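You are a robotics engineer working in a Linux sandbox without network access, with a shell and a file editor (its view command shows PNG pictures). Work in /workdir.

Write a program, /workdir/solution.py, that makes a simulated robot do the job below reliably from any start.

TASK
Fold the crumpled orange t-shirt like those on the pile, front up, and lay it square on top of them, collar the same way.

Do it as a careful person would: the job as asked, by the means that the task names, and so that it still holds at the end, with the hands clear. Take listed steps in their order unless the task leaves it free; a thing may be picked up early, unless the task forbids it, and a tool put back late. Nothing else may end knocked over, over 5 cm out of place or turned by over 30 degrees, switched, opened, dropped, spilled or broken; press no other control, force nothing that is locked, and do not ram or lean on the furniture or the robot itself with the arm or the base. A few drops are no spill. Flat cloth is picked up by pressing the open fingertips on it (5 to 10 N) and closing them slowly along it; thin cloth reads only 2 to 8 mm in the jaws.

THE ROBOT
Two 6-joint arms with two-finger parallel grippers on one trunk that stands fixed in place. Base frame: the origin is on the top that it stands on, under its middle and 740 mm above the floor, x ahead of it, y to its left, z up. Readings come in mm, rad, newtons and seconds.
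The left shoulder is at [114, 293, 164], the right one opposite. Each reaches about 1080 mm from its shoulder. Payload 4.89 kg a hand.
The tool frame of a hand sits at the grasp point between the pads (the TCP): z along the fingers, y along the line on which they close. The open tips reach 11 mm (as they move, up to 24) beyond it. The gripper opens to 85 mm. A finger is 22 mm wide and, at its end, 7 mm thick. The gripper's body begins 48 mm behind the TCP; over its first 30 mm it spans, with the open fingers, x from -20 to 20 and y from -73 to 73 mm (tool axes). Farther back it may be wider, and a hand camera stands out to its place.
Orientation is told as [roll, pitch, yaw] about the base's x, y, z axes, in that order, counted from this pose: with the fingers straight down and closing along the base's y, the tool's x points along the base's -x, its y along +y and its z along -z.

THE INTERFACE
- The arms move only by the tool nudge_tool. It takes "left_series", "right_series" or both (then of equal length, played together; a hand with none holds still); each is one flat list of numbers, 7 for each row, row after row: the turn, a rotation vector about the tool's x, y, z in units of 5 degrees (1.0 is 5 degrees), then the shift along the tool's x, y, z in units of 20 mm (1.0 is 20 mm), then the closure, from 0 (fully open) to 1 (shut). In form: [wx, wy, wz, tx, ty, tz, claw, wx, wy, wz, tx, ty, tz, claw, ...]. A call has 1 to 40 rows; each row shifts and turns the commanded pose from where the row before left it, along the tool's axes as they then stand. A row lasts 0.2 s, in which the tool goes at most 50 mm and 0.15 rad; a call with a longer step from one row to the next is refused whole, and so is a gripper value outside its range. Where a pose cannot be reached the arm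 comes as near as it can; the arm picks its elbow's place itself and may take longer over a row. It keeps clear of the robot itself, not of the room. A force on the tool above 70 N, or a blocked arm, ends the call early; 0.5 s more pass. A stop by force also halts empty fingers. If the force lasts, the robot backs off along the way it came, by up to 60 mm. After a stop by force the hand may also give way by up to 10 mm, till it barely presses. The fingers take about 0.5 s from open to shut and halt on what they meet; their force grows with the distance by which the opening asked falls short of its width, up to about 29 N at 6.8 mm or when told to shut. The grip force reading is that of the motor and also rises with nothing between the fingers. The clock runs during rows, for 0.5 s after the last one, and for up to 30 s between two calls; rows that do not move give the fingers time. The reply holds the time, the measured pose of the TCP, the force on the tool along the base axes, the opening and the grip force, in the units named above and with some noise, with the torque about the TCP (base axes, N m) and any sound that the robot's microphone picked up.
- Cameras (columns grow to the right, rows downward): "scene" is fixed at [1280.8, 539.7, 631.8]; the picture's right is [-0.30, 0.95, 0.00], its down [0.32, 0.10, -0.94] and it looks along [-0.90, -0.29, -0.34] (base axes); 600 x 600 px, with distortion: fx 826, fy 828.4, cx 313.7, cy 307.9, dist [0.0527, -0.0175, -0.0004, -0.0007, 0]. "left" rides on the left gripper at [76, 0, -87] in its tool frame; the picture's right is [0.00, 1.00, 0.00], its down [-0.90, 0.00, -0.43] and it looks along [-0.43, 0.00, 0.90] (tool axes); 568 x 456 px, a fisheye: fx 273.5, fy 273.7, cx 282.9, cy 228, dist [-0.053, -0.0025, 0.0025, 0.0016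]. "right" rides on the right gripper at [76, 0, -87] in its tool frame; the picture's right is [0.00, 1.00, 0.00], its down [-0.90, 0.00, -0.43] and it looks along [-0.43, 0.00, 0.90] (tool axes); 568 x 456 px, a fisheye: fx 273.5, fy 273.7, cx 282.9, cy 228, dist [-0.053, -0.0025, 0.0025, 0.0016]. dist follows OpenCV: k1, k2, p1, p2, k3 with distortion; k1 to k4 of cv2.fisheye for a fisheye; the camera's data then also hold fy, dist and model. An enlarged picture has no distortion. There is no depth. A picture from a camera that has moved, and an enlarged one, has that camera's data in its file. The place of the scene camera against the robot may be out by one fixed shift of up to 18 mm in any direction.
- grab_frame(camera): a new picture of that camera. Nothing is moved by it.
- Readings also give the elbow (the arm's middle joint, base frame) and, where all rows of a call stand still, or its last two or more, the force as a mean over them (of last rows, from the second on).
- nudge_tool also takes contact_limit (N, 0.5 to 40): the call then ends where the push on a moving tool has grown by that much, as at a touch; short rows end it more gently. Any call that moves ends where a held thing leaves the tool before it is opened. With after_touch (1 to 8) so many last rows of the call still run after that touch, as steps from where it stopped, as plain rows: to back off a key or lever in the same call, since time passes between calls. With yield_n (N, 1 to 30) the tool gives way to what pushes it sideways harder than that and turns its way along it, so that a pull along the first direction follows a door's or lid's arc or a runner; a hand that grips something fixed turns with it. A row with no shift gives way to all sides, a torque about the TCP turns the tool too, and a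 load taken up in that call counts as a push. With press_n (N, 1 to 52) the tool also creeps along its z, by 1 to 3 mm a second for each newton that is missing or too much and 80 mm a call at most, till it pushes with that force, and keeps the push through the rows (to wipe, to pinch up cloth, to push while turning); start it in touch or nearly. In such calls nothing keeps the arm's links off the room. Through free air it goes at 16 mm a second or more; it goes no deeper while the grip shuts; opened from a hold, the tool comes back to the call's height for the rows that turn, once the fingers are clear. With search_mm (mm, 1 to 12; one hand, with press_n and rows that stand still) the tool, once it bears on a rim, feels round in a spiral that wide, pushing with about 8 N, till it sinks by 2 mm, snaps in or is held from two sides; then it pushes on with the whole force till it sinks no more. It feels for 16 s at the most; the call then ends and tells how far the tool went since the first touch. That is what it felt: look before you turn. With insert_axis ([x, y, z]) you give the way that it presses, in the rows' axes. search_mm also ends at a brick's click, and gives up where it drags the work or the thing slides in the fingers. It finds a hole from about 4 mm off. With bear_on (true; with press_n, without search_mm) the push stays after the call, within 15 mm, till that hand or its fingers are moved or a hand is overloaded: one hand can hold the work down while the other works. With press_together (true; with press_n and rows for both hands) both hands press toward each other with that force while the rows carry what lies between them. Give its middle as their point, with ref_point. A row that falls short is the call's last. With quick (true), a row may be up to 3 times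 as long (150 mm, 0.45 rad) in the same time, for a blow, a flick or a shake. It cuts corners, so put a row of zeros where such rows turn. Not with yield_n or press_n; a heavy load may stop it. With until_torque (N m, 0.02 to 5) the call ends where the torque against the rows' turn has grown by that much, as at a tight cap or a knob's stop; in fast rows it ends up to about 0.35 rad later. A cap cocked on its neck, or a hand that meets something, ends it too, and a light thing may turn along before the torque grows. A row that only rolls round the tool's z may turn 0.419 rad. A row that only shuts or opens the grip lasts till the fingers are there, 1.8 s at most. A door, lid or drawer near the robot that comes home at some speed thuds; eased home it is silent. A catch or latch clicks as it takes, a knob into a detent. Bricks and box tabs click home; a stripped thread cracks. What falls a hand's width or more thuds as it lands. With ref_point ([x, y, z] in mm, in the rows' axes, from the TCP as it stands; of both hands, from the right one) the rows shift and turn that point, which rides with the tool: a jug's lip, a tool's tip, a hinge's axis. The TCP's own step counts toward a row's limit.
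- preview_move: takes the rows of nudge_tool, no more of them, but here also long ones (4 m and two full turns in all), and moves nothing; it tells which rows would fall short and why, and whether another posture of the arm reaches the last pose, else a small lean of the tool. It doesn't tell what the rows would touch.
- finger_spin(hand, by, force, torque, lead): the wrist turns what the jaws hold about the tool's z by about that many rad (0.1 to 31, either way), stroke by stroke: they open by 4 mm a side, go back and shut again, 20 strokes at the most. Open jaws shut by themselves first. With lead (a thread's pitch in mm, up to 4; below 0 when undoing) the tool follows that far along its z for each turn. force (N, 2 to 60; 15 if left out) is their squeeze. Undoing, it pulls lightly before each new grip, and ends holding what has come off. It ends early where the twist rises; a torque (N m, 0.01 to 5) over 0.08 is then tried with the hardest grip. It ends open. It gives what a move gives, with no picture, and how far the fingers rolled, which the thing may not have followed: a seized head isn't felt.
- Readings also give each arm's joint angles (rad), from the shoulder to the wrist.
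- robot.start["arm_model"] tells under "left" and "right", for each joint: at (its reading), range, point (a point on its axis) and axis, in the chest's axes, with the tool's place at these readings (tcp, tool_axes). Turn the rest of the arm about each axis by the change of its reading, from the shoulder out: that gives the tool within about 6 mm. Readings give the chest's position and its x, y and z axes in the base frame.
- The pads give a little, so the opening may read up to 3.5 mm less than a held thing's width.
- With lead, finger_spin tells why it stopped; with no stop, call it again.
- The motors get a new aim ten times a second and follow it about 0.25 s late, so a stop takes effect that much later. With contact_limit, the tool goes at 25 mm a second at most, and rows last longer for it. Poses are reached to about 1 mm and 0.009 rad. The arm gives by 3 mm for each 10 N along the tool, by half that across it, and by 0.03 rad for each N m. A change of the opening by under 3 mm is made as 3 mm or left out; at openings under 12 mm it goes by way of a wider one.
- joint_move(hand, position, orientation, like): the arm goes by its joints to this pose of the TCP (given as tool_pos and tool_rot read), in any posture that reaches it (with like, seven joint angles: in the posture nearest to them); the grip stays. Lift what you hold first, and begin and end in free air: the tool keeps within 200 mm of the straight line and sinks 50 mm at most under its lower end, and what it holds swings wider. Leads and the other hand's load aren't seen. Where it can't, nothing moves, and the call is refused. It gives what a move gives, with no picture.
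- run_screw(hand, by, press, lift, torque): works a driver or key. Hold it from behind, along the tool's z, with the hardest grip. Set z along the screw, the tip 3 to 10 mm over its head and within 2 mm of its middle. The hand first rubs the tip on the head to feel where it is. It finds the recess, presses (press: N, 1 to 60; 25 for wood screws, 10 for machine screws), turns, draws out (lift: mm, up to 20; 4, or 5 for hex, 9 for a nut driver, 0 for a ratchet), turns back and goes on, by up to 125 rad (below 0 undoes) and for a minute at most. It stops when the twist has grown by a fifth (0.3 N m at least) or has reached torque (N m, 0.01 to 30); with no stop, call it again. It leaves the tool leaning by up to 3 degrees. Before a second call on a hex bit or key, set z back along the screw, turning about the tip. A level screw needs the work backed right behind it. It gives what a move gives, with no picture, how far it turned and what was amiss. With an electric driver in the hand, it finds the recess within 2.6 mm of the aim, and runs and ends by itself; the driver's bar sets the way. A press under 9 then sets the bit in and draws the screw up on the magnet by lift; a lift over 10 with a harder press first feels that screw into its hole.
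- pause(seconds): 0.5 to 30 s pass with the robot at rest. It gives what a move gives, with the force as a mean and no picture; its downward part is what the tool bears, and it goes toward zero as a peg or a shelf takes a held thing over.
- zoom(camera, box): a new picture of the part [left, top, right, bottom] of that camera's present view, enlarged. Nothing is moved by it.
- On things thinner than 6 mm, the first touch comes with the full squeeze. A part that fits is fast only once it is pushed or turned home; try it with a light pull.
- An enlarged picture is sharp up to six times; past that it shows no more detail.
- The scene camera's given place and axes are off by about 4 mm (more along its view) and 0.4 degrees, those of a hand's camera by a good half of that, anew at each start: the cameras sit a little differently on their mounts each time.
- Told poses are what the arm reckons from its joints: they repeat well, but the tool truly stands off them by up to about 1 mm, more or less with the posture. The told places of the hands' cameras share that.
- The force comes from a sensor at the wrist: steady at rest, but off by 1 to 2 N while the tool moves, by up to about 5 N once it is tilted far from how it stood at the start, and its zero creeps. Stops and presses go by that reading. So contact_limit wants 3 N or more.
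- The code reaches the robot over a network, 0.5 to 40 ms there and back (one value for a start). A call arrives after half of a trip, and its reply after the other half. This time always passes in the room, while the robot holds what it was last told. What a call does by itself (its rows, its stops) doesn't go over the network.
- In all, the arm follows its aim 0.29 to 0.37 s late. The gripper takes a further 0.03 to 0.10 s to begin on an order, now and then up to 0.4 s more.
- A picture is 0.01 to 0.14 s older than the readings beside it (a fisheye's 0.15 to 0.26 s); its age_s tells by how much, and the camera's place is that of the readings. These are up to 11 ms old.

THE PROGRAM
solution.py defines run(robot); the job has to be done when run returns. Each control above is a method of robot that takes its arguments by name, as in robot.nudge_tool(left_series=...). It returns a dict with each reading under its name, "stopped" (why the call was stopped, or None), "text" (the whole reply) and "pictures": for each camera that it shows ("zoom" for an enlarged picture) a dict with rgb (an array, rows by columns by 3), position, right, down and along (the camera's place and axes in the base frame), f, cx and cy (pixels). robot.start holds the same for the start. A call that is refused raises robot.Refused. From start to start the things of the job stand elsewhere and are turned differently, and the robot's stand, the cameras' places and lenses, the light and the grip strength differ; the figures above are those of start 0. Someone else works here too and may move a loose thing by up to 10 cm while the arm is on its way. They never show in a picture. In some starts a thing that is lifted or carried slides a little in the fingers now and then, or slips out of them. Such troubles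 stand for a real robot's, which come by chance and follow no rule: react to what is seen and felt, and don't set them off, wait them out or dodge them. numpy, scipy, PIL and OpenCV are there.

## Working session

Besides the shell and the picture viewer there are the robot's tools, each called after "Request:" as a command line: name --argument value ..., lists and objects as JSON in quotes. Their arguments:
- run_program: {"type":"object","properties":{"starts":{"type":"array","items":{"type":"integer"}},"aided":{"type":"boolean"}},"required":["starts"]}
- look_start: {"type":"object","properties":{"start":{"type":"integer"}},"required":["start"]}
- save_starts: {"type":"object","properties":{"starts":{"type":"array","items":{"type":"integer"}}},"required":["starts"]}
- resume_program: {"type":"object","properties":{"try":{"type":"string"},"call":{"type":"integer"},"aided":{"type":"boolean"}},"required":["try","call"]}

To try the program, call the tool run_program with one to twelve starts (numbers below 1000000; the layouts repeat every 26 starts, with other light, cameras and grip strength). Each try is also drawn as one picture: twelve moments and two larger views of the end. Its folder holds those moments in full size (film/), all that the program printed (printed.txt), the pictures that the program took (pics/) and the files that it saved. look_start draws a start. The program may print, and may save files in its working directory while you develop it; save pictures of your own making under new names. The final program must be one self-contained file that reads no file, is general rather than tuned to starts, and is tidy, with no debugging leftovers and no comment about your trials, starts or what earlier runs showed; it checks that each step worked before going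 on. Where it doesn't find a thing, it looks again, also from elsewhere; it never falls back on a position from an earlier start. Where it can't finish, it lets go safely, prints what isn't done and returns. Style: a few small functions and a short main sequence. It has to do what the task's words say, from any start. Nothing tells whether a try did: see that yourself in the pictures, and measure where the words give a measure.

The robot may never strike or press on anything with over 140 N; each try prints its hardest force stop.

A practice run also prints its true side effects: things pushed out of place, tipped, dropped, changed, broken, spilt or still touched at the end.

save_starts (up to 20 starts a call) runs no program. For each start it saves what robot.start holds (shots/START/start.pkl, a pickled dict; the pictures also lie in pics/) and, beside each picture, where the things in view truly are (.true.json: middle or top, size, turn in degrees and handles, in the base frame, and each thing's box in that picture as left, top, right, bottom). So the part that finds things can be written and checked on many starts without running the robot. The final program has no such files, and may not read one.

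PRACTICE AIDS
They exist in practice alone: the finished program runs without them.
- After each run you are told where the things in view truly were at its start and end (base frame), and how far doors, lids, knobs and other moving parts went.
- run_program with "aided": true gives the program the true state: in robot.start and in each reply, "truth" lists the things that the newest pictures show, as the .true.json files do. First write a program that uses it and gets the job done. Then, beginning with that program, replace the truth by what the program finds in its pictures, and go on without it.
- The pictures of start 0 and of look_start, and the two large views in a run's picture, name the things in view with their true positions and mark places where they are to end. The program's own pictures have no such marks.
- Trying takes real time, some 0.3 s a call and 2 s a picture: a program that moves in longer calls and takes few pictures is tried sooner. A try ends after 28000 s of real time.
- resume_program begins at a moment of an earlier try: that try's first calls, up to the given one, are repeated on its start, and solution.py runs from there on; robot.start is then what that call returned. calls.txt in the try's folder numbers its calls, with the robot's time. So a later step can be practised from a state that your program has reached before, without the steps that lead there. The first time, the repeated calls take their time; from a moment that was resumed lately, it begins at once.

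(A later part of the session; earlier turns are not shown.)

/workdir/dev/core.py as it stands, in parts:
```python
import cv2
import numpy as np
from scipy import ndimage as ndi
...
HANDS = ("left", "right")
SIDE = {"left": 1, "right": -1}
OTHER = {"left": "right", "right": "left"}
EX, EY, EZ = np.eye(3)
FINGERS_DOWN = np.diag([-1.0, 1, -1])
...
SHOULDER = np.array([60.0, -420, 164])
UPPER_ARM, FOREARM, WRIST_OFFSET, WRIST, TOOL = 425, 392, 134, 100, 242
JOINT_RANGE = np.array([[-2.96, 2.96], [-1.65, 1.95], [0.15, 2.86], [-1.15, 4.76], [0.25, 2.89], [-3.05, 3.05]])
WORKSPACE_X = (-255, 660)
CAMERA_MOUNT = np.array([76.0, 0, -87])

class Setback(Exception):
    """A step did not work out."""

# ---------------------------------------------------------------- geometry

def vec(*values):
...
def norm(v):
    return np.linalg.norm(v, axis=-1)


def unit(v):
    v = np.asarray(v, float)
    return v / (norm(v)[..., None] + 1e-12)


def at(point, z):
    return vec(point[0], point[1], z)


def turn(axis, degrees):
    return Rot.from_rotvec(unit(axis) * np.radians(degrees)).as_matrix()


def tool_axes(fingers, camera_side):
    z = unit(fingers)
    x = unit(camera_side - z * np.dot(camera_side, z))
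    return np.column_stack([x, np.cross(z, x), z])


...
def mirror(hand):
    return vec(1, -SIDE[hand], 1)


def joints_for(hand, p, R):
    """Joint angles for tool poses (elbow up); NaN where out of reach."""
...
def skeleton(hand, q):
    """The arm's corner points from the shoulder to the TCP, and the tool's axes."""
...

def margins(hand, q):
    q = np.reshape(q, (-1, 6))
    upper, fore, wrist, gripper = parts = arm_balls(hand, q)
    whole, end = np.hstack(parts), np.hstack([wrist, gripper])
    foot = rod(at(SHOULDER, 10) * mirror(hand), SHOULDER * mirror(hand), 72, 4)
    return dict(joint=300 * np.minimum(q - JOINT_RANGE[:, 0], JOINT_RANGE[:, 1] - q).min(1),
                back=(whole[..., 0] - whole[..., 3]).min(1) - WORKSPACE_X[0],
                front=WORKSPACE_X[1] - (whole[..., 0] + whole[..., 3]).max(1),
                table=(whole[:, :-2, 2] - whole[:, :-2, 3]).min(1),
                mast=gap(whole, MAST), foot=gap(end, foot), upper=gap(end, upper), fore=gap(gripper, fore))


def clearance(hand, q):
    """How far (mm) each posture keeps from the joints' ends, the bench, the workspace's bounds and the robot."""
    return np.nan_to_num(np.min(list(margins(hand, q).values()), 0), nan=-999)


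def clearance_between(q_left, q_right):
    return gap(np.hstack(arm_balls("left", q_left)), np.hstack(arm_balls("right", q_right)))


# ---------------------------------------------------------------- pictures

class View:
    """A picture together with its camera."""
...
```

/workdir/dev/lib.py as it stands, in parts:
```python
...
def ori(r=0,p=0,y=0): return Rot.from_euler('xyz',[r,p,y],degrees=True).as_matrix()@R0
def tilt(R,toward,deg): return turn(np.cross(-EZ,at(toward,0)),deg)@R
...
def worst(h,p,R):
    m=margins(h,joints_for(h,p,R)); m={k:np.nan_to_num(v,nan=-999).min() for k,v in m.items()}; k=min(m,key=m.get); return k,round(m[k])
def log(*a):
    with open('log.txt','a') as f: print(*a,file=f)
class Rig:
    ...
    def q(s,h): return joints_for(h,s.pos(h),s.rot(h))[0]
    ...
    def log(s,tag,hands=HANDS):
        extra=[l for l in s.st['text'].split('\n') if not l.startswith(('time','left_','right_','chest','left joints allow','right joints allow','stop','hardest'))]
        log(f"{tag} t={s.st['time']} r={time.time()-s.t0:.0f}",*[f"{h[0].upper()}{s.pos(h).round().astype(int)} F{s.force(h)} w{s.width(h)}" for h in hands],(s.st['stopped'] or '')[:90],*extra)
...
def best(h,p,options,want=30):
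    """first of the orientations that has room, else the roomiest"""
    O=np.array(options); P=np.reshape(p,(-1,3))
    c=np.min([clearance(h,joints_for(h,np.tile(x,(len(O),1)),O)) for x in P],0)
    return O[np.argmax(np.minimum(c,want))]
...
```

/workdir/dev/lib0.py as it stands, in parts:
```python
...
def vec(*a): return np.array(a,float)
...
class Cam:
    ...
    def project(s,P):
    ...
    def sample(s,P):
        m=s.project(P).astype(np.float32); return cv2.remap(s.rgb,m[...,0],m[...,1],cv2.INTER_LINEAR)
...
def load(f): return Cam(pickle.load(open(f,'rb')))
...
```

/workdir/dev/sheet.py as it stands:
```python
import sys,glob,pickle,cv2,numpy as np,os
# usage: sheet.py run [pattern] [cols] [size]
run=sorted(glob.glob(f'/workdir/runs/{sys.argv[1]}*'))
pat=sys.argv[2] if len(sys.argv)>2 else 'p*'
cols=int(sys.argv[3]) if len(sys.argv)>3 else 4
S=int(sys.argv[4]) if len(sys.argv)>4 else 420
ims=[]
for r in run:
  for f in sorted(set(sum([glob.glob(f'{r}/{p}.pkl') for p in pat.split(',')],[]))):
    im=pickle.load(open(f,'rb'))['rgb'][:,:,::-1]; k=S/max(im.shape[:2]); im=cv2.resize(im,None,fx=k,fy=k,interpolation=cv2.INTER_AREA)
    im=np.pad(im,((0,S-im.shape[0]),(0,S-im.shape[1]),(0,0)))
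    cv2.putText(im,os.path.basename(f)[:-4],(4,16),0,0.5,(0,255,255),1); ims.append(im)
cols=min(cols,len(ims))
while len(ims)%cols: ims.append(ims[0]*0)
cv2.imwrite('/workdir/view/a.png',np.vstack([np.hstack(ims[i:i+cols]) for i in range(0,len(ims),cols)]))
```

```bash
cd /workdir && cat > /tmp/edge.py <<'E'
import sys,glob; sys.path.insert(0,'/workdir/dev')
from lib import *
xs=np.arange(200,720,2.)
for r in sorted(glob.glob('runs/009*')):
    S=[]
    for f in sorted(glob.glob(r+'/p0[56]*')):
        v=View(pickle.load(open(f,'rb'))); X,Y=np.meshgrid(xs,np.arange(-440,440,4.),indexing='ij'); P=np.stack([X,Y,0*X],-1)
        I=v.sample(np.log(v.rgb.astype(np.float32).mean(2)+4),P); ok=v.project(P)[...,1]<262
        g=np.abs(ndi.gaussian_filter(I,(1.5,5),order=(1,0)))*ok
        S.append(np.percentile(g,40,axis=1))
    s=np.min(S,0); i=s.argmax(); s2=s.copy(); s2[max(0,i-8):i+8]=0
    print(r,xs[i],round(s[i]*1e3,1),xs[s2.argmax()],round(s2.max()*1e3,1),[xs[q.argmax()] for q in S],v.position)
E
python /tmp/edge.py; python dev/sheet.py 008_start11 'p*' 4 450; ls runs/003_start11 runs/008_start11
```

```text
runs/009_start10 360.0 20.8 376.0 12.1 [np.float64(360.0), np.float64(354.0)] [ 329.1 -189.7  533.4]
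runs/009_start1003 408.0 11.3 250.0 2.4 [np.float64(410.0), np.float64(408.0)] [ 329.4 -192.2  533.3]
runs/009_start1008 352.0 16.0 368.0 13.5 [np.float64(356.0), np.float64(346.0)] [ 330.1 -188.1  533. ]
runs/009_start1010 364.0 10.2 388.0 9.9 [np.float64(434.0), np.float64(370.0)] [ 330.8 -191.3  534. ]
runs/009_start1015 458.0 13.5 428.0 10.6 [np.float64(458.0), np.float64(458.0)] [ 330.1 -190.1  535.1]
runs/009_start14 414.0 9.2 292.0 3.4 [np.float64(414.0), np.float64(412.0)] [ 329.2 -188.1  533.3]
runs/009_start17 428.0 22.1 444.0 17.1 [np.float64(430.0), np.float64(428.0)] [ 326.2 -192.   533.3]
runs/009_start18 418.0 7.4 302.0 4.8 [np.float64(418.0), np.float64(420.0)] [ 329.  -189.2  533.7]
runs/009_start22 410.0 12.3 438.0 4.4 [np.float64(410.0), np.float64(410.0)] [ 331.9 -190.6  533.7]
runs/009_start26 412.0 10.1 440.0 3.0 [np.float64(414.0), np.float64(412.0)] [ 326.9 -190.2  533.8]
runs/009_start27 424.0 14.8 460.0 11.9 [np.float64(462.0), np.float64(424.0)] [ 330.6 -191.9  533.8]
runs/009_start6 356.0 14.6 436.0 4.1 [np.float64(360.0), np.float64(356.0)] [ 326.7 -189.3  532.7]
runs/003_start11:
pics

runs/008_start11:
calls.txt
film
film.png
p00_left_laid.pkl
p01_scene_diag.pkl
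p02_scene_laid2.pkl
p03_left_laid2.pkl
pics
printed.txt
solution.py
```

```bash
cd /workdir && cat > /tmp/k.py <<'E'
import sys,glob; sys.path.insert(0,'/workdir/dev')
from lib import *
core.WORKSPACE_X=(-255,900)
def hold(tl,toe): return tilt(tilt(ori(0,0,90),[0,1],toe),[-1,0],tl)
for p in [(110,-325,290),(130,-325,290),(165,-325,290),(165,-325,200),(165,-325,70),(190,-325,70),(200,-390,500),(170,-390,500),(300,-325,25),(260,-325,25),(220,-325,25),(520,-325,560),(560,-325,620),(450,-390,250)]:
    print(p)
    for toe in (-20,0,15):
        print('   toe',toe,[(tl,)+worst('right',vec(*p),hold(tl,toe)) for tl in (-40,-20,0,20,35,50,65,80)])
E
python /tmp/k.py | tr -d "'" | sed 's/, / /g'
```

```text
(110 -325 290)
   toe -20 [(-40 fore 33) (-20 back -83) (0 back -120) (20 back -79) (35 back -29) (50 back 27) (65 upper 46) (80 upper 31)]
   toe 0 [(-40 back -35) (-20 joint -999) (0 joint -999) (20 back -87) (35 back -45) (50 back 13) (65 upper 22) (80 upper 7)]
   toe 15 [(-40 joint -999) (-20 joint -999) (0 joint -999) (20 joint -999) (35 back -12) (50 upper 15) (65 upper 3) (80 upper -9)]
(130 -325 290)
   toe -20 [(-40 back -2) (-20 back -106) (0 back -116) (20 back -65) (35 back -12) (50 back 47) (65 upper 59) (80 upper 44)]
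   toe 0 [(-40 joint -999) (-20 joint -999) (0 joint -999) (20 back -78) (35 back -27) (50 back 33) (65 upper 34) (80 upper 19)]
   toe 15 [(-40 joint -999) (-20 joint -999) (0 joint -999) (20 mast -28) (35 back -8) (50 upper 25) (65 upper 13) (80 upper -1)]
(165 -325 290)
   toe -20 [(-40 back -68) (-20 back -126) (0 back -102) (20 back -38) (35 back 20) (50 fore 72) (65 fore 74) (80 upper 67)]
   toe 0 [(-40 joint -999) (-20 joint -999) (0 back -89) (20 back -53) (35 back 6) (50 upper 67) (65 upper 57) (80 upper 41)]
   toe 15 [(-40 joint -999) (-20 joint -999) (0 joint -999) (20 back -17) (35 back 12) (50 upper 48) (65 upper 35) (80 upper 21)]
(165 -325 200)
   toe -20 [(-40 back -72) (-20 back -137) (0 back -112) (20 back -39) (35 back 31) (50 upper 36) (65 upper 34) (80 upper 34)]
   toe 0 [(-40 joint -999) (-20 joint -999) (0 back -106) (20 back -65) (35 back 8) (50 upper 10) (65 upper 11) (80 upper 12)]
   toe 15 [(-40 joint -999) (-20 joint -999) (0 joint -999) (20 upper -42) (35 upper -25) (50 upper -15) (65 upper -10) (80 upper -8)]
(165 -325 70)
   toe -20 [(-40 foot -49) (-20 back -118) (0 back -83) (20 upper 16) (35 upper 29) (50 upper 46) (65 table 27) (80 table 9)]
   toe 0 [(-40 joint -999) (-20 joint -999) (0 back -119) (20 back -43) (35 upper -2) (50 upper 20) (65 table 29) (80 table 9)]
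   toe 15 [(-40 joint -999) (-20 joint -999) (0 joint -999) (20 upper -56) (35 upper -28) (50 upper -3) (65 upper 20) (80 table 9)]
(190 -325 70)
   toe -20 [(-40 foot -58) (-20 back -103) (0 back -50) (20 upper 37) (35 upper 52) (50 table 47) (65 table 27) (80 table 9)]
   toe 0 [(-40 joint -999) (-20 joint -999) (0 back -126) (20 back 0) (35 upper 24) (50 upper 46) (65 table 29) (80 table 9)]
   toe 15 [(-40 joint -999) (-20 joint -999) (0 joint -999) (20 upper -32) (35 upper -3) (50 upper 23) (65 table 28) (80 table 9)]
(200 -390 500)
   toe -20 [(-40 joint -999) (-20 joint -999) (0 back -33) (20 back 33) (35 fore 65) (50 fore 49) (65 fore 31) (80 fore 17)]
   toe 0 [(-40 joint -999) (-20 joint -999) (0 mast 38) (20 back 53) (35 fore 76) (50 fore 59) (65 fore 43) (80 fore 33)]
   toe 15 [(-40 joint -999) (-20 joint -999) (0 joint 14) (20 fore 81) (35 fore 79) (50 fore 63) (65 fore 51) (80 fore 39)]
(170 -390 500)
   toe -20 [(-40 joint -999) (-20 joint -999) (0 back -50) (20 back 11) (35 back 58) (50 fore 46) (65 fore 28) (80 fore 15)]
   toe 0 [(-40 joint -999) (-20 joint -999) (0 joint -999) (20 back 43) (35 back 70) (50 fore 53) (65 fore 38) (80 fore 28)]
   toe 15 [(-40 joint -999) (-20 joint -999) (0 joint -999) (20 fore 79) (35 fore 71) (50 fore 55) (65 fore 43) (80 fore 36)]
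(300 -325 25)
   toe -20 [(-40 foot -52) (-20 foot -5) (0 joint 56) (20 table 39) (35 table 21) (50 table 2) (65 table -18) (80 table -36)]
   toe 0 [(-40 joint -999) (-20 foot -56) (0 joint 30) (20 table 43) (35 table 24) (50 table 4) (65 table -16) (80 table -36)]
   toe 15 [(-40 joint -999) (-20 foot -45) (0 joint 22) (20 table 41) (35 table 23) (50 table 3) (65 table -17) (80 table -36)]
(260 -325 25)
   toe -20 [(-40 foot -77) (-20 foot -31) (0 joint 34) (20 table 39) (35 table 21) (50 table 2) (65 table -18) (80 table -36)]
   toe 0 [(-40 joint -999) (-20 back -130) (0 joint 7) (20 table 43) (35 table 24) (50 table 4) (65 table -16) (80 table -36)]
   toe 15 [(-40 joint -999) (-20 joint -999) (0 foot 1) (20 table 41) (35 table 23) (50 table 3) (65 table -17) (80 table -36)]
(220 -325 25)
   toe -20 [(-40 joint -999) (-20 foot -48) (0 joint 15) (20 table 39) (35 table 21) (50 table 2) (65 table -18) (80 table -36)]
   toe 0 [(-40 joint -999) (-20 joint -999) (0 back -60) (20 table 43) (35 table 24) (50 table 4) (65 table -16) (80 table -36)]
   toe 15 [(-40 joint -999) (-20 joint -999) (0 upper -32) (20 upper 20) (35 table 23) (50 table 3) (65 table -17) (80 table -36)]
(520 -325 560)
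   toe -20 [(-40 fore 53) (-20 fore 57) (0 fore 61) (20 fore 57) (35 joint -999) (50 joint -999) (65 joint -999) (80 joint -999)]
   toe 0 [(-40 fore 86) (-20 fore 84) (0 fore 83) (20 fore 82) (35 joint -999) (50 joint -999) (65 joint -999) (80 joint -999)]
   toe 15 [(-40 back 90) (-20 fore 93) (0 fore 91) (20 fore 89) (35 joint -999) (50 joint -999) (65 joint -999) (80 joint -999)]
(560 -325 620)
   toe -20 [(-40 fore 54) (-20 fore 58) (0 fore 62) (20 joint -999) (35 joint -999) (50 joint -999) (65 joint -999) (80 joint -999)]
   toe 0 [(-40 fore 85) (-20 fore 84) (0 joint 78) (20 joint -999) (35 joint -999) (50 joint -999) (65 joint -999) (80 joint -999)]
   toe 15 [(-40 fore 96) (-20 fore 93) (0 fore 91) (20 joint -999) (35 joint -999) (50 joint -999) (65 joint -999) (80 joint -999)]
(450 -390 250)
   toe -20 [(-40 back 64) (-20 fore 72) (0 fore 71) (20 fore 68) (35 fore 67) (50 fore 66) (65 fore 65) (80 fore 62)]
   toe 0 [(-40 back 25) (-20 back 67) (0 fore 83) (20 fore 81) (35 fore 79) (50 fore 79) (65 fore 78) (80 fore 77)]
   toe 15 [(-40 back 51) (-20 back 82) (0 fore 90) (20 fore 87) (35 fore 85) (50 fore 84) (65 fore 83) (80 fore 83)]
```

```bash
cd /workdir && mkdir -p src && python - <<'E'
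s=open('dev/core.py').read()
a=s[:s.index('# ---------------------------------------------------------------- pictures')]
a=a.replace('import cv2\n','from collections import namedtuple\n\nimport cv2\n')
a=a.replace('WORKSPACE_X = (-255, 660)\n','REAR_BOUND = -255\nOPEN, SHUT = 85, 0\n')
a=a.replace('def margins(hand, q):','def margins(hand, q, front_bound):').replace('WORKSPACE_X[0]','REAR_BOUND').replace('WORKSPACE_X[1]','front_bound')
a=a.replace('def clearance(hand, q):','def clearance(hand, q, front_bound):').replace('margins(hand, q).values','margins(hand, q, front_bound).values')
open('src/a_core.py','w').write(a)
E
cat > src/b_see.py <<'E'
# ---------------------------------------------------------------- pictures

CELL = 2.0
BENCH = np.stack(np.meshgrid(np.arange(-200, 760, CELL), np.arange(-1100, 1100, CELL), indexing="ij"), -1)
FINGERS_ROW = 34


def disc(radius):
    return cv2.getStructuringElement(cv2.MORPH_ELLIPSE, (2 * int(radius) + 1,) * 2)


def morph(mask, operation, radius):
    return cv2.morphologyEx(mask.astype(np.uint8), operation, disc(radius)) > 0


def blobs(mask, least):
    """The connected parts of a mask, the largest first."""
    labels, _ = ndi.label(mask)
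    sizes = np.bincount(labels[mask], minlength=1)
    return [labels == i for i in np.argsort(-sizes) if sizes[i] >= least]


def lifted(points, z):
    return np.concatenate([points, np.full(points.shape[:-1] + (1,), float(z))], -1)


def orange_in(rgb):
    red, green, blue = np.log(cv2.GaussianBlur(rgb.astype(np.float32), (0, 0), 0.8) + 4).transpose(2, 0, 1)
    redness, yellowness = red - green, green - blue
    grey = (red > np.log(60)) & (abs(redness) < 0.2)
    cast = np.median(redness[grey]) if grey.any() else 0
    return (redness - cast > 0.35) & (yellowness > 0.12) & (red > np.log(28))


class View:
    """A hand camera's picture together with the camera's place."""

    def __init__(self, data):
        self.rgb = data["rgb"]
        self.position = np.array(data["position"], float)
        self.axes = np.array([data["right"], data["down"], data["along"]], float)
        self.focal, self.centre = vec(data["f"], data["fy"]), vec(data["cx"], data["cy"])
        self.distortion = [*data["dist"][::-1], 1]
        self.orange = orange_in(self.rgb)

    def project(self, points):
        local = (points - self.position) @ self.axes.T
        angle = np.minimum(np.arctan2(norm(local[..., :2]), local[..., 2]), 1.6)
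        radius = angle * np.polyval(self.distortion, angle ** 2)
        return unit(local[..., :2]) * radius[..., None] * self.focal + self.centre

    def sample(self, image, points):
        pixels = self.project(points).astype(np.float32)
        return cv2.remap(image.astype(np.float32), pixels[..., 0], pixels[..., 1], cv2.INTER_LINEAR)

    def unhidden(self):
        """The pixels inside the lens's circle and ahead of the fingers."""
        offset = np.dstack(np.indices(self.orange.shape)[::-1]) - self.centre
        return (norm(offset) < self.focal[0]) & (offset[..., 1] < FINGERS_ROW)


class Patch:
    """Cloth as seen from above, on the grid of the bench."""

    def __init__(self, mask, orange):
        self.mask = mask
        self.points = BENCH[mask]
        self.centre = self.points.mean(0)
        self.area = len(self.points) * CELL ** 2
        self.stripes = BENCH[morph(mask & ~orange, cv2.MORPH_OPEN, 4)]
        contours, _ = cv2.findContours(mask.astype(np.uint8), cv2.RETR_EXTERNAL, cv2.CHAIN_APPROX_NONE)
        columns, rows = max(contours, key=len)[:, 0].T
        self.outline = BENCH[rows, columns]

    def end(self, through, direction, band=8):
        """Where the cloth ends along a line."""
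        offsets = self.points - through
        near = abs(offsets @ left_of(direction)) < band
        require(near.any(), "the cloth is not where it should lie")
        return through + direction * (offsets[near] @ direction).max()


def patches(views, z):
    """The pieces of cloth that all views agree on at a height, the largest first."""
    points = lifted(BENCH, z)
    orange = np.array([view.sample(view.orange, points) > 0.5 for view in views])
    seen = np.array([view.sample(view.unhidden(), points) > 0.5 for view in views])
    orange = orange.any(0) & (orange | ~seen).all(0)
    cloth = ndi.binary_fill_holes(morph(morph(orange, cv2.MORPH_OPEN, 1), cv2.MORPH_CLOSE, 12))
    return [Patch(mask, orange) for mask in blobs(cloth, 8000 / CELL ** 2)]


def bench_edge(views):
    """The x at which the bench's top ends: the long straight line that all views put in one place."""
    points = lifted(BENCH[BENCH[:, 0, 0] > 250, ::2], 0)
    scores = []
    for view in views:
        shade = view.sample(np.log(view.rgb.mean(2) + 4), points)
        usable = view.sample(morph(view.unhidden() & ~view.orange, cv2.MORPH_ERODE, 4), points) > 0.5
        step = abs(ndi.gaussian_filter(shade, (1.5, 5), order=(1, 0))) * usable
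        near = abs(points[0, :, 1] - view.position[1]) < 450
        scores.append(np.percentile(step[:, near], 60, axis=1))
    score = ndi.gaussian_filter1d(np.min(ndi.maximum_filter1d(scores, 5), 0), 2)
    return points[score.argmax(), 0, 0] if score.max() > 0.004 else None


Rectangle = namedtuple("Rectangle", "centre collar length width")


def folded_shape(patch):
    """A folded shirt's rectangle; the collar lies at the end away from the stripes."""
    centre, size, angle = cv2.minAreaRect(patch.outline.astype(np.float32))
    along = heading(angle if size[0] > size[1] else angle + 90)
    require(len(patch.stripes) > 500, "no stripes show on the folded shirt")
    collar = along * np.sign((centre - patch.stripes.mean(0)) @ along)
    return Rectangle(vec(*centre), collar, max(size), min(size))


def lowest_tip(views, holder):
    """The lowest point of the cloth that hangs from a hand, carved out of its outlines."""
    across = np.arange(-220, 220, 4.0)
    level = np.stack(np.meshgrid(across, across), -1) + holder[:2]
    shapes = [morph(np.any(blobs(view.orange, 600)[:1] or [view.orange], 0), cv2.MORPH_CLOSE, 5) for view in views]
    shapes = [morph(shape, cv2.MORPH_DILATE, 1) for shape in shapes]
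    layers = []
    for z in np.arange(max(holder[2] - 820, 120), holder[2] - 200, 4):
        points = lifted(level, z)
        inside = np.all([view.sample(shape, points) > 0.5 for view, shape in zip(views, shapes)], 0)
        layers += [points[mask] for mask in blobs(inside, 3)[:1]]
        if layers:
            return layers[0].mean(0)
    return None


E
cat > src/c_move.py <<'E'
# ---------------------------------------------------------------- motion

Goal = namedtuple("Goal", "position axes opening", defaults=(None, None, None))
Leg = namedtuple("Leg", "goals step by_joints eased rows", defaults=(48, False, False, 1))


def flight(goals, step=90, eased=False):
    """A fast leg through free air, along the joints."""
    return Leg(goals, step, by_joints=True, eased=eased)


def rest(seconds):
    return Leg({}, rows=round(seconds / 0.2))


def poses_between(hand, a, b, fractions, by_joints):
    t = fractions[:, None]
    if by_joints:
        qa, qb = joints_for(hand, a.position, a.axes), joints_for(hand, b.position, b.axes)
        require(not np.isnan(qb).any(), "a place is out of reach")
        points, axes = skeleton(hand, qa + (qb - qa) * t)
        return points[:, -1], axes
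    whole_turn = Rot.from_matrix(a.axes.T @ b.axes).as_rotvec()
    return a.position + (b.position - a.position) * t, a.axes @ Rot.from_rotvec(whole_turn * t).as_matrix()


def timing(leg, starts, ends):
    """How much of a leg is done after each of its rows."""
    rows = leg.rows
    for hand in starts:
        points, axes = poses_between(hand, starts[hand], ends[hand], np.linspace(0, 1, 11), leg.by_joints)
        turns = Rot.from_matrix(axes[:-1].transpose(0, 2, 1) @ axes[1:]).magnitude()
        rows = max(rows, 10 * norm(np.diff(points, axis=0)).max() / leg.step, 10 * turns.max() / 0.33)
    count = np.arange(1, np.ceil(rows - 1e-6) + 1 + 2 * leg.eased)
    speed = np.minimum(np.minimum(count, count[::-1]), 3 if leg.eased else 1)
    return np.cumsum(speed) / speed.sum()


def series_for(start, path):
    rows = []
    for a, b in zip([start] + path, path):
        rotation = Rot.from_matrix(a.axes.T @ b.axes).as_rotvec(degrees=True)
        rows.append([*rotation / 5, *a.axes.T @ (b.position - a.position) / 20, np.clip(1 - b.opening / OPEN, 0, 1)])
    return np.array(rows)


class Arms:
    """The two arms; every path is checked against the arm model before it is run."""

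    def __init__(self, robot):
        self.robot, self.state = robot, robot.start
        self.opening = dict.fromkeys(HANDS, OPEN)
        self.front_bound = 660

    def position(self, hand):
        return vec(*self.state[hand + "_tool_pos"])

    def axes(self, hand):
        return Rot.from_euler("xyz", self.state[hand + "_tool_rot"]).as_matrix() @ FINGERS_DOWN

    def pose(self, hand):
        return Goal(self.position(hand), self.axes(hand), self.opening[hand])

    def joints(self, hand):
        return joints_for(hand, self.position(hand), self.axes(hand))

    def force(self, hand):
        return vec(*self.state[hand + "_contact_force"])

    def holds(self, hand):
        return self.opening[hand] == SHUT and self.state[hand + "_width"] > 0.9

    def span(self):
        return norm(self.position("left") - self.position("right"))

    def look(self, hand):
        return View(self.robot.grab_frame(camera=hand)["pictures"][hand])

    def room(self, hand, points, axes):
        points = np.reshape(points, (-1, 3))
        return clearance(hand, joints_for(hand, points, [axes] * len(points)), self.front_bound).min()

    def roomiest(self, hand, points, options, enough=25):
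        """The first of the tool's orientations that leaves enough room at all points, or else the best."""
        return max(options, key=lambda axes: min(self.room(hand, points, axes), enough))

    def paths(self, legs):
        hands = [hand for hand in HANDS if any(hand in leg.goals for leg in legs)]
        starts, paths = {hand: self.pose(hand) for hand in hands}, {hand: [] for hand in hands}
        for leg in legs:
            ends = {hand: Goal(*[old if new is None else new for old, new in zip(start, leg.goals.get(hand, start))])
                    for hand, start in starts.items()}
            fractions = timing(leg, starts, ends)
            for hand, (a, b) in zip(hands, zip(starts.values(), ends.values())):
                openings = np.round(a.opening + (b.opening - a.opening) * fractions, 2)
                paths[hand] += map(Goal, *poses_between(hand, a, b, fractions, leg.by_joints), openings)
            starts = ends
        return paths

    def is_clear(self, paths):
        joints = {hand: self.joints(hand) for hand in HANDS}
        apart = clearance_between(*joints.values())[0]
        for hand, path in paths.items():
            now = clearance(hand, joints[hand], self.front_bound)[0]
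            joints[hand] = joints_for(hand, [pose.position for pose in path], [pose.axes for pose in path])
            if clearance(hand, joints[hand], self.front_bound).min() < min(0, now - 3):
                return False
        return clearance_between(*joints.values()).min() > min(0, apart - 3)

    def can(self, *legs):
        try:
            return self.is_clear(self.paths(legs))
        except Setback:
            return False

    def move(self, *legs, **options):
        paths = self.paths(legs)
        require(self.is_clear(paths), "an arm has no room for a move")
        for first in range(0, max(map(len, paths.values())), 40):
            self.play({hand: path[first:first + 40] for hand, path in paths.items()}, options)

    def play(self, paths, options):
        series = {hand + "_series": series_for(self.pose(hand), path) for hand, path in paths.items()}
        if any(norm(rows[:, :3]).max() > 1.7 or norm(rows[:, 3:6]).max() > 2.47 for rows in series.values()):
            options = dict(options, quick=True)
        self.state = self.robot.nudge_tool(**{name: rows.ravel().tolist() for name, rows in series.items()}, **options)
        self.opening.update({hand: path[-1].opening for hand, path in paths.items()})
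        if "contact_limit" not in options:
            require(not self.state["stopped"], f"a move was stopped: {self.state['stopped']}")


E
cat > src/d_steps.py <<'E'
# ---------------------------------------------------------------- handling cloth

HANG_HEIGHT, TIP_HEIGHT = 1020, 300
DIAGONAL = 745
STRIPE_LENGTH, BODY_WIDTH = 290, 475
K = dict(close=0, x0=125, grip=(0, -160), slide=False)


def outward(hand, point):
    """The level direction in which the arm stretches to reach a point."""
    offset = at(point, 0) * mirror(hand) - at(SHOULDER, 0)
    angle = np.arctan2(offset[1], offset[0]) - np.arcsin(min(1, WRIST_OFFSET / norm(offset)))
    return vec(np.cos(angle), np.sin(angle), 0) * mirror(hand)


def reaching(hand, point, rise, spin=0):
    """The tool's axes with the fingers raised from straight down toward where the arm stretches."""
    out = outward(hand, point)
    return tilted(turn(EZ, spin * SIDE[hand]) @ tool_axes(-EZ, -out), out, rise)


def tip_reach(opening):
    return 24 - 57.15 * (1 - np.sqrt(1 - ((opening / 2 - 5) / 57.15) ** 2))


def tips_at(point, axes, opening, height):
    """The goal that has the fingertips at a height over a point of the bench."""
    return Goal(at(point, height + 11 * abs(axes[2, 0])) - axes[:, 2] * tip_reach(opening), axes, opening)


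def pinch_axes(arms, hand, point, camera_side):
    upright = tool_axes(-EZ, at(camera_side, 0))
    options = [tilted(upright, camera_side, angle) for angle in (0, 10, -10, 20, -20, 30, -30, 40, -40)]
    return arms.roomiest(hand, [at(point, 30), at(point, 130)], options)


def hover(arms, spots, opening, floor=0):
    arms.move(flight({hand: tips_at(*spot, opening, floor + 100) for hand, spot in spots.items()}))


def pinch(arms, spots, opening=45, floor=0):
    """Presses the open fingertips on the cloth and shuts them slowly; spots holds each hand's point and axes."""
    def level(height):
        return {hand: tips_at(*spot, opening, floor + height) for hand, spot in spots.items()}

    arms.move(flight(level(100)), Leg(level(25)), Leg(level(5), step=12))
    heights = {hand: floor + 5 + np.clip((arms.force(hand)[2] - 7) * 0.4 - 1, -4.5, 8) for hand in spots}
    arms.move(*[Leg({hand: tips_at(*spot, width, heights[hand] + 0.3 * (row % 2)) for hand, spot in spots.items()})
                for row, width in enumerate(np.linspace(opening, SHUT, 6))])
    require(all(map(arms.holds, spots)), "the fingers did not catch the cloth")


def release(arms, hands, opening=40):
    """Opens the fingers and draws them back."""
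    def back(distance, rise):
        return {hand: Goal(arms.position(hand) - distance * arms.axes(hand)[:, 2] + rise * EZ, None, opening)
                for hand in hands}

    arms.move(Leg(back(3, 0), rows=3), Leg(back(6, 0)), Leg(back(45, 10), step=25), Leg(back(70, 70)))


def stretch(arms, most):
    """Draws the hands apart until the cloth between them is taut."""
    direction = unit(arms.position("left") - arms.position("right"))
    goals = {hand: Goal(arms.position(hand) + SIDE[hand] * direction * most / 2) for hand in HANDS}
    arms.move(Leg(goals, step=4), contact_limit=3.5)
    require(all(map(arms.holds, HANDS)), "the shirt slipped out of a hand")
    return arms.span()


def held_out(x, z, span, lean=0, toe=0, slant=0, y=0):
    """Goals that hold a line of the shirt along y. The fingers lean toward the robot and toe in toward each other."""
    half = vec(0, np.sqrt(span ** 2 - slant ** 2), slant) / 2
    goals = {}
    for hand, side in SIDE.items():
        axes = tilted(tilted(tool_axes(-EZ, side * EY), -side * EY, toe), -EX, lean)
        goals[hand] = Goal(vec(x, y, z + abs(slant) / 2) + side * half, axes)
    return goals


def overhead(hand, x=380, y=190, z=430, lean=15):
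    return Goal(vec(x, SIDE[hand] * y, z), tilted(FINGERS_DOWN, -EX, lean), OPEN)


def look_down(arms, **where):
    arms.move(flight({hand: overhead(hand, **where) for hand in HANDS}), rest(0.4))
    return [arms.look(hand) for hand in HANDS]


def find_shirt(arms, z=8):
    """The cloth between the arms."""
    for where in ({}, dict(x=430, y=240, z=470, lean=5)):
        found = [patch for patch in patches(look_down(arms, **where), z) if abs(patch.centre[1]) < 480]
        if found:
            return found[0]
    raise Setback("the shirt is not in sight")


# ---------------------------------------------------------------- the steps

def survey(arms):
    """The pile and the bench's front edge."""
    side_views = look_down(arms, x=330, y=690, z=450, lean=15)
    piles = [patch for view in side_views for patch in patches([view], 30)
             if abs(patch.centre[1] - view.position[1]) < 230]
    require(piles, "the pile is not in sight")
    pile = folded_shape(max(piles, key=lambda patch: len(patch.stripes)))
    edge = bench_edge(look_down(arms) + [side_views[0 if pile.centre[1] > 0 else 1]])
    if edge:
        arms.front_bound = 900
    return pile, edge or 480


def loose_tip(arms, shirt, edge):
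    """A hand and a spot for the tip of cloth that sticks out farthest within reach."""
    reach = norm(shirt.outline - shirt.centre)
    peaks = np.flatnonzero(reach == ndi.maximum_filter1d(reach, 21, mode="wrap"))
    for tip in shirt.outline[peaks[np.argsort(-reach[peaks])]]:
        out = unit(tip - shirt.points[norm(shirt.points - tip) < 90].mean(0))
        point = shirt.points[norm(shirt.points - tip) < 50].mean(0)
        for hand in sorted(HANDS, key=lambda hand: -SIDE[hand] * (point[1] - 150)):
            axes = pinch_axes(arms, hand, point, out)
            if point[0] < edge - 15 and arms.room(hand, [at(point, 30), at(point, 130)], axes) > 8:
                return hand, (point, axes)
    raise Setback("no edge of the shirt is within reach")


def watch_pose(hand, axis, bearing):
    """The free hand's pose that has its camera level and aimed at a vertical line."""
    direction = at(heading(-SIDE[hand] * bearing), 0)
    axes = tool_axes(direction - 0.45 * EZ, -EZ)
    return Goal(at(axis, TIP_HEIGHT) - 400 * direction - axes @ CAMERA_MOUNT, axes, OPEN)


def hang_pose(arms, hand, edge):
    point = vec(min(300, edge - 90), SIDE[hand] * 120, HANG_HEIGHT)
    return Goal(point, reaching(hand, point, 95, 150 * np.sign(arms.joints(hand)[0, 5])))


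def pick_up(arms, edge):
    """Lifts the shirt by a loose tip until it hangs free, and tells which hand has it."""
    hand, spot = loose_tip(arms, find_shirt(arms), edge)
    free = OTHER[hand]
    arms.move(flight({free: overhead(free, x=400, y=460, z=400, lean=0), hand: tips_at(*spot, 70, 190)}))
    pinch(arms, {hand: spot}, 70)
    hang = hang_pose(arms, hand, edge)
    arms.move(Leg({hand: Goal(arms.position(hand) + 150 * EZ)}),
              flight({hand: hang, free: watch_pose(free, hang.position, 110)}, eased=True), rest(1.6))
    require(arms.holds(hand), "the shirt slipped out of the hand")
    return hand


def take_lowest_corner(arms, holder):
    hand, top = OTHER[holder], arms.position(holder)
    views = [arms.look(hand)]
    arms.move(flight({hand: watch_pose(hand, top, 72)}), rest(0.4))
    views.append(arms.look(hand))
    tip = lowest_tip(views, top)
    require(tip is not None, "the hanging shirt is not in sight")
    point = tip + 24 * unit(top - tip)
    options = [turn(EZ, swing * SIDE[hand]) @ reaching(hand, point, rise)
               for rise in (100, 85, 70) for swing in (0, 15, -15, 30, -30, 45, -45)]
    axes = max(options, key=lambda a: min(arms.room(hand, [point, point - 110 * a[:, 2] - 40 * EZ], a), 25))
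    arms.move(flight({hand: Goal(point - 110 * axes[:, 2] - 40 * EZ, axes)}), rest(0.4))
    views.append(arms.look(hand))
    tip = lowest_tip(views[::2], top)
    require(tip is not None and norm(tip - point) < 90, "the hanging shirt's corner is not in sight")
    point = tip + 24 * unit(top - tip)
    arms.move(Leg({hand: Goal(point - 30 * axes[:, 2] - 40 * EZ)}, 40), Leg({hand: Goal(point)}, 30))
    if K["close"] == 0:
        arms.robot.nudge_tool(**{hand + "_series": [0, 0, 0, 0, 0, 0, 1]})
        arms.opening[hand] = SHUT
        arms.move(Leg({hand: Goal(point + 3 * EZ)}))
    elif K["close"] == 1:
        arms.move(Leg({hand: Goal(point + 3 * EZ, None, SHUT)}), Leg({hand: Goal(point + 9 * EZ)}, rows=2))
    else:
        arms.move(Leg({hand: Goal(point + 3 * EZ, None, SHUT)}))
    require(arms.holds(hand), "the fingers did not catch the hanging corner")


def spread_diagonal(arms, edge):
    holder = pick_up(arms, edge)
    take_lowest_corner(arms, holder)
    span = arms.span()
    arms.move(flight(held_out(300, 620, span - 100, 10, 15), 80), Leg(held_out(300, 620, span + 10, 10, 15)))
    require(stretch(arms, 110) > DIAGONAL, "the shirt is not held by opposite corners")


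def take_shoulder(arms, edge):
    """Lays the shirt down from its diagonal; the hand that has the sleeve changes over to the other shoulder."""
    span = arms.span() - 4
    arms.move(Leg(held_out(165, 520, span, 40, 15)), Leg(held_out(440, 280, span, 0, 15), 40), rest(0.4))
    found = [patch for patch in patches([arms.look(hand) for hand in HANDS], 5) if abs(patch.centre[1]) < 400]
    require(found, "the shirt is not in sight")
    hand = min(HANDS, key=lambda hand: found[0].end(vec(300, 200 * SIDE[hand]), -EX[:2], 30)[0])
    arms.move(Leg({hand: held_out(edge - 60, 70, span - 120, 0, 0)[hand],
                   OTHER[hand]: held_out(edge, 170, span - 60, 0, 15)[OTHER[hand]]}))
    release(arms, [hand])
    arms.move(flight({hand: overhead(hand, y=130, z=380)}), rest(0.4))
    shirt = [patch for patch in patches([arms.look(hand)], 5) if abs(patch.centre[1]) < 400][0]
    shoulder = shirt.end(vec(300, SIDE[hand] * 0.145 * span), -EX[:2])
    out = unit(vec(-0.67, 0.74 * SIDE[hand]))
    point = shoulder - 25 * out
    pinch(arms, {hand: (point, pinch_axes(arms, hand, point, out))})
    return hand


def lift_side(arms, collar, span, slant):
    slant = -SIDE[collar] * slant
    arms.move(Leg({hand: Goal(at(arms.position(hand), 200)) for hand in HANDS}),
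              flight(held_out(330, 570, span, 0, 10, slant), 70))
    return stretch(arms, 150) - 3, slant


def lay_open(arms, edge, span, slant):
    """Lays the shirt toward the robot, so that its free side lies flat along the bench's edge."""
    low = 385 - (edge - 25 - 175)
    arms.move(Leg(held_out(edge + 70, 540, span, -15, 0, slant)), Leg(held_out(edge + 60, 370, span, 0, 0, slant)),
              Leg(held_out(175, low, span, 55, -15, slant), 35), Leg(held_out(185, 75, span - 10, 55, -15), 35))
    release(arms, HANDS)


def fold_line(arms, collar, width):
    """The ends of the line along which the side that lies flat is to be folded under."""
    shirt = find_shirt(arms)
    up = SIDE[collar] * EY[:2]
    outer = shirt.end(shirt.centre - 100 * up, EX[:2])
    hem = shirt.end(outer - 70 * EX[:2], -up)
    side = np.array([shirt.end(hem + distance * up, EX[:2], 3) for distance in range(50, 330, 20)])
    slope, offset = np.polyfit(side[:, 1], side[:, 0], 1)
    up = unit(vec(slope, 1)) * SIDE[collar]
    through = vec(offset - (BODY_WIDTH - width) / 2, 0)
    return {collar: shirt.end(through, up, 3) - 22 * up, OTHER[collar]: shirt.end(through, -up, 3) + 20 * up}


def pinch_line(arms, ends):
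    pinch(arms, {hand: (point, pinch_axes(arms, hand, point, unit(point - ends[OTHER[hand]])))
                 for hand, point in ends.items()})


def fold_sides(arms, edge, collar, width):
    """Hangs the shirt from one fold line and lays it down in a zigzag, with both sides under it."""
    pinch_line(arms, fold_line(arms, collar, width))
    span, _ = lift_side(arms, collar, arms.span() - 5, 0)
    inner = max(edge - 15 - width, 115)
    arms.move(Leg(held_out(inner + 270, width + 250, span, 0, 0)), Leg(held_out(inner + 120, width + 105, span, 35, -10), 35),
              Leg(held_out(inner, width + K["dz"], span, 60, -15), 35), Leg(held_out(inner + 100, width - 95, span, 45, -10), 35),
              Leg(held_out(inner + width, 32, span, 45, 0), 35))
    release(arms, HANDS)


def fold_half(arms, collar, length):
    """Lifts the strip along the cross fold and lays it down again with the hem's part under it."""
    strip = find_shirt(arms, 15)
    shape = folded_shape(strip)
    up = shape.collar * np.sign(shape.collar[1]) * SIDE[collar]
    middle = shape.centre + up * (shape.length / 2 - length)
    out = left_of(up) * np.sign(left_of(up)[0])
    ends = {collar: strip.end(middle, out) - 25 * out, OTHER[collar]: strip.end(middle, -out) + 25 * out}
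    pinch_line(arms, ends)
    start = {hand: arms.pose(hand) for hand in HANDS}

    def shifted(ahead, z, lean=0):
        return {hand: Goal(at(pose.position[:2] + ahead * up, z), tilted(pose.axes, up, lean))
                for hand, pose in start.items()}

    arms.move(Leg(shifted(30, 150), 40), Leg(shifted(length - 90, length + 5), 45), rest(0.4))
    arms.move(Leg(shifted(-90, 40, 35), 35))
    release(arms, HANDS)


def stack(arms, pile):
    packet = find_shirt(arms, 20)
    shape = folded_shape(packet)
    hand = "left" if pile.centre[1] > 0 else "right"
    local = vec(*K["grip"])
    lead = unit(local[0] * left_of(shape.collar) + local[1] * shape.collar)
    point = packet.end(shape.centre, lead) - K["inset"] * lead
    drop = norm(packet.end(shape.centre, -lead) - point)
    swing = turn(EZ, bearing_of(pile.collar) - bearing_of(shape.collar))
    way = swing[:2, :2] @ lead
    target = pile.centre + swing[:2, :2] @ (point - shape.centre)
    top = 40 + drop + 50
    start = target - way * (drop + 70)
    plans = []
    for side in (1, -1):
        axes = pinch_axes(arms, hand, point, side * left_of(lead))
        there = swing @ tool_axes(-EZ, at(side * left_of(lead), 0))
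        for toe in (0, 15, -15, 30, -30):
            for lean in (0, 20, 40):
                b = tilted(there, left_of(way), toe)
                goals = [Goal(at(point - lead * 30, 150)), Goal(at(point - lead * min(drop - 100, K["back"]), top)), Goal(at(start, top), tilted(b, -way, lean)),
                         Goal(at(target - way * (drop - 30), top - 70), tilted(b, -way, lean)), Goal(at(target, 80), tilted(b, -way, 35))]
                legs = [Leg({hand: goals[0]}, 40), Leg({hand: goals[1]}, 45), flight({hand: goals[2]}, 45, True), rest(0.6),
                        Leg({hand: goals[3]}, 30), Leg({hand: goals[4]}, 35)]
                if arms.can(flight({hand: tips_at(point, axes, 50, 100), OTHER[hand]: overhead(OTHER[hand], y=500)}), *legs):
                    plans.append((abs(toe) + lean + 10 * abs(joints_for(hand, *goals[2][:2])[0, 5] - joints_for(hand, at(point, 30), axes)[0, 5]), axes, legs))
                    break
    require(plans, "no way to the pile")
    _, axes, legs = min(plans, key=lambda plan: plan[0])
    arms.move(flight({hand: tips_at(point, axes, 50, 150), OTHER[hand]: watch_pose(OTHER[hand], vec(330, 50), 100)}))
    pinch(arms, {hand: (point, axes)}, K["w"])
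    arms.move(*legs[:2], rest(0.4))
    arms.look(OTHER[hand])
    arms.move(*legs[2:4])
    arms.look(OTHER[hand])
    arms.move(*legs[4:])
    release(arms, [hand])
    arms.move(flight({hand: overhead(hand, x=330, y=690, z=450, lean=15)}), rest(0.4))
    arms.look(hand)


def run(robot):
    arms = Arms(robot)
    pile, edge = survey(arms)
    spread_diagonal(arms, edge)
    collar = take_shoulder(arms, edge)
    lay_open(arms, edge, *lift_side(arms, collar, 560, 85))
    fold_sides(arms, edge, collar, 283)
    fold_half(arms, collar, 362)
    stack(arms, pile)
E
python - <<'E'
s=open('/workdir/src/a_core.py').read()
s=s.replace('''# ---------------------------------------------------------------- geometry
''','''def require(condition, trouble):
    if not condition:
        raise Setback(trouble)


# ---------------------------------------------------------------- geometry
''')
s=s.replace('''def tool_axes(''','''def heading(degrees):
    return vec(np.cos(np.radians(degrees)), np.sin(np.radians(degrees)))


def bearing_of(direction):
    return np.degrees(np.arctan2(direction[1], direction[0]))


def left_of(direction):
    return vec(-direction[1], direction[0])


def tilted(axes, toward, degrees):
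    """The tool's axes with the fingers swung toward a level direction."""
    return turn(np.cross(-EZ, at(toward, 0)), degrees) @ axes


def tool_axes(''')
open('/workdir/src/a_core.py','w').write(s)
E
cat > dev/hooks.py <<'E'


# ================================================================ development hooks
import os, re, time, pickle, traceback, functools
np.set_printoptions(suppress=True, precision=1, linewidth=200)
def _log(*a):
    with open('log.txt', 'a') as f: print(*a, file=f)
class _Spy:
    def __init__(s, robot):
        s.r = robot; s.start = robot.start; s.Refused = robot.Refused; s.n = 0; s.calls = 0; s.t0 = time.time(); s.stage = ''
        if 'left_tool_pos' not in s.start: s.start = s.pause(seconds=0.5)
        s.st = s.start
    def truth(s, d):
        return next((t for t in d.get('truth', []) if t['name'] == 'orange t-shirt'), None)
    def note(s, tag, st, hands=HANDS):
        s.st = st; s.calls += 1
        extra = [l[:120] for l in st['text'].split('\n') if not l.startswith(('time', 'left_', 'right_', 'chest', 'left joints allow', 'right joints allow', 'stop', 'hardest'))]
        _log(f"  #{s.calls} {tag} t={st['time']} r={time.time()-s.t0:.0f}", *[f"{h[0].upper()}{np.round(st[h+'_tool_pos']).astype(int)} F{np.array(st[h+'_contact_force'])} w{st[h+'_width']}" for h in hands], (st['stopped'] or '')[:90], *extra)
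        return st
    def nudge_tool(s, **a):
        hands = [h for h in HANDS if h + '_series' in a]
        st = s.note(f"mv{len(a[hands[0]+'_series'])//7}", s.r.nudge_tool(**a), hands)
        if s.stage in FILM and len(a[hands[0]+'_series']) > 56: s.grab_frame('scene')
        return st
    def pause(s, **a): return s.note('pause', s.r.pause(**a))
    def joint_move(s, **a): return s.note('jm', s.r.joint_move(**a))
    def keep(s, r, key, name):
        s.calls += 1
        d = dict(r['pictures'][key]); t = d['truth'] = s.truth(r); d['things'] = r.get('truth')
        d['tcp'] = {h: (np.array(s.st[h + '_tool_pos']), np.array(s.st[h + '_tool_rot'])) for h in HANDS}
        pickle.dump(d, open(f'p{s.n:02d}_{name}_{s.stage}.pkl', 'wb'))
        _log(f'  #{s.calls} p{s.n:02d} {name}', *([np.array(t['own_corners'] + [t['neck']]).astype(int).tolist(), t['top_z']] if t and name != 'right' else [])); s.n += 1
        return r
    def grab_frame(s, camera): return s.keep(s.r.grab_frame(camera=camera), camera, camera)
    def zoom(s, **a): return s.keep(s.r.zoom(**a), 'zoom', 'zoom')
def _trace(name, stage):
    f = globals().get(name)
    if f is None: return
    @functools.wraps(f)
    def g(*a, **k):
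        if stage: _log('==', name); _spy.stage = name
        r = f(*a, **k)
        if r is not None: _log(' ', name, '->', re.sub(r'\s+', ' ', re.sub(r'np\.float\d+|array', '', re.sub(r'(\.\d)\d+', r'\1', str(r))))[:200])
        return r
    globals()[name] = g
_is_clear = Arms.is_clear
def _why(self, paths):
    ok = _is_clear(self, paths)
    if not ok:
        Q = {h: self.joints(h) for h in HANDS}; self.why = []
        for h, path in paths.items():
            Q[h] = joints_for(h, [p.position for p in path], [p.axes for p in path])
            m = {k: np.nan_to_num(v, nan=-999) for k, v in margins(h, Q[h], self.front_bound).items()}; k = min(m, key=lambda k: m[k].min()); i = m[k].argmin()
            self.why.append((h, k, round(m[k][i]), f'{i}/{len(path)}', path[i].position, Q[h][i]))
        self.why.append(('between', clearance_between(*Q.values()).min())); _spy.why = self.why
    return ok
Arms.is_clear = _why
_require = require
def require(condition, trouble):
    if not condition: _log('  !!', trouble, *(getattr(_spy, 'why', []) if 'no room' in trouble else []))
    _require(condition, trouble)
FILM = ()
_run = run
def run(robot):
    global _spy
    _spy = _Spy(robot)
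    for n in STAGES: _trace(n, True)
    for n in TRACED: _trace(n, False)
    try: experiment(_spy, int(re.findall(r'start(\d+)', os.getcwd())[0]))
    except Exception: _log(traceback.format_exc()[-700:])
    _log('END', _spy.st['time'])
E
cat > dev/exp.py <<'E'
STAGES = 'survey pick_up take_lowest_corner take_shoulder lay_open fold_sides fold_half stack'.split()
TRACED = 'lowest_tip loose_tip stretch fold_line folded_shape bench_edge'.split()
FILM = 'lay_open fold_sides fold_half stack'.split()
def experiment(robot, k):
    i = STARTS.index(k) if k in STARTS else k
    K.update(close=i % 3, dz=(-20, -45)[i % 2], **[dict(grip=(0, -1), inset=20, w=55, back=200), dict(grip=(0, 1), inset=85, w=45, back=200), dict(grip=(1, 0), inset=20, w=55, back=100), dict(grip=(-.6, -.8), inset=40, w=60, back=100)][i // 3 % 4])
    _log(K)
    _run(robot)
STARTS = [1008, 27, 1013, 18, 17, 1005, 26, 1, 8, 10, 20, 1006]
E
cat > dev/build.sh <<'E'
#!/bin/bash
cd /workdir; cat src/[a-z]_*.py > dev/main.py; cat dev/main.py dev/hooks.py dev/exp.py > solution.py
E
chmod +x dev/build.sh; dev/build.sh; python -c "import solution"
```

```text
(no output)
```

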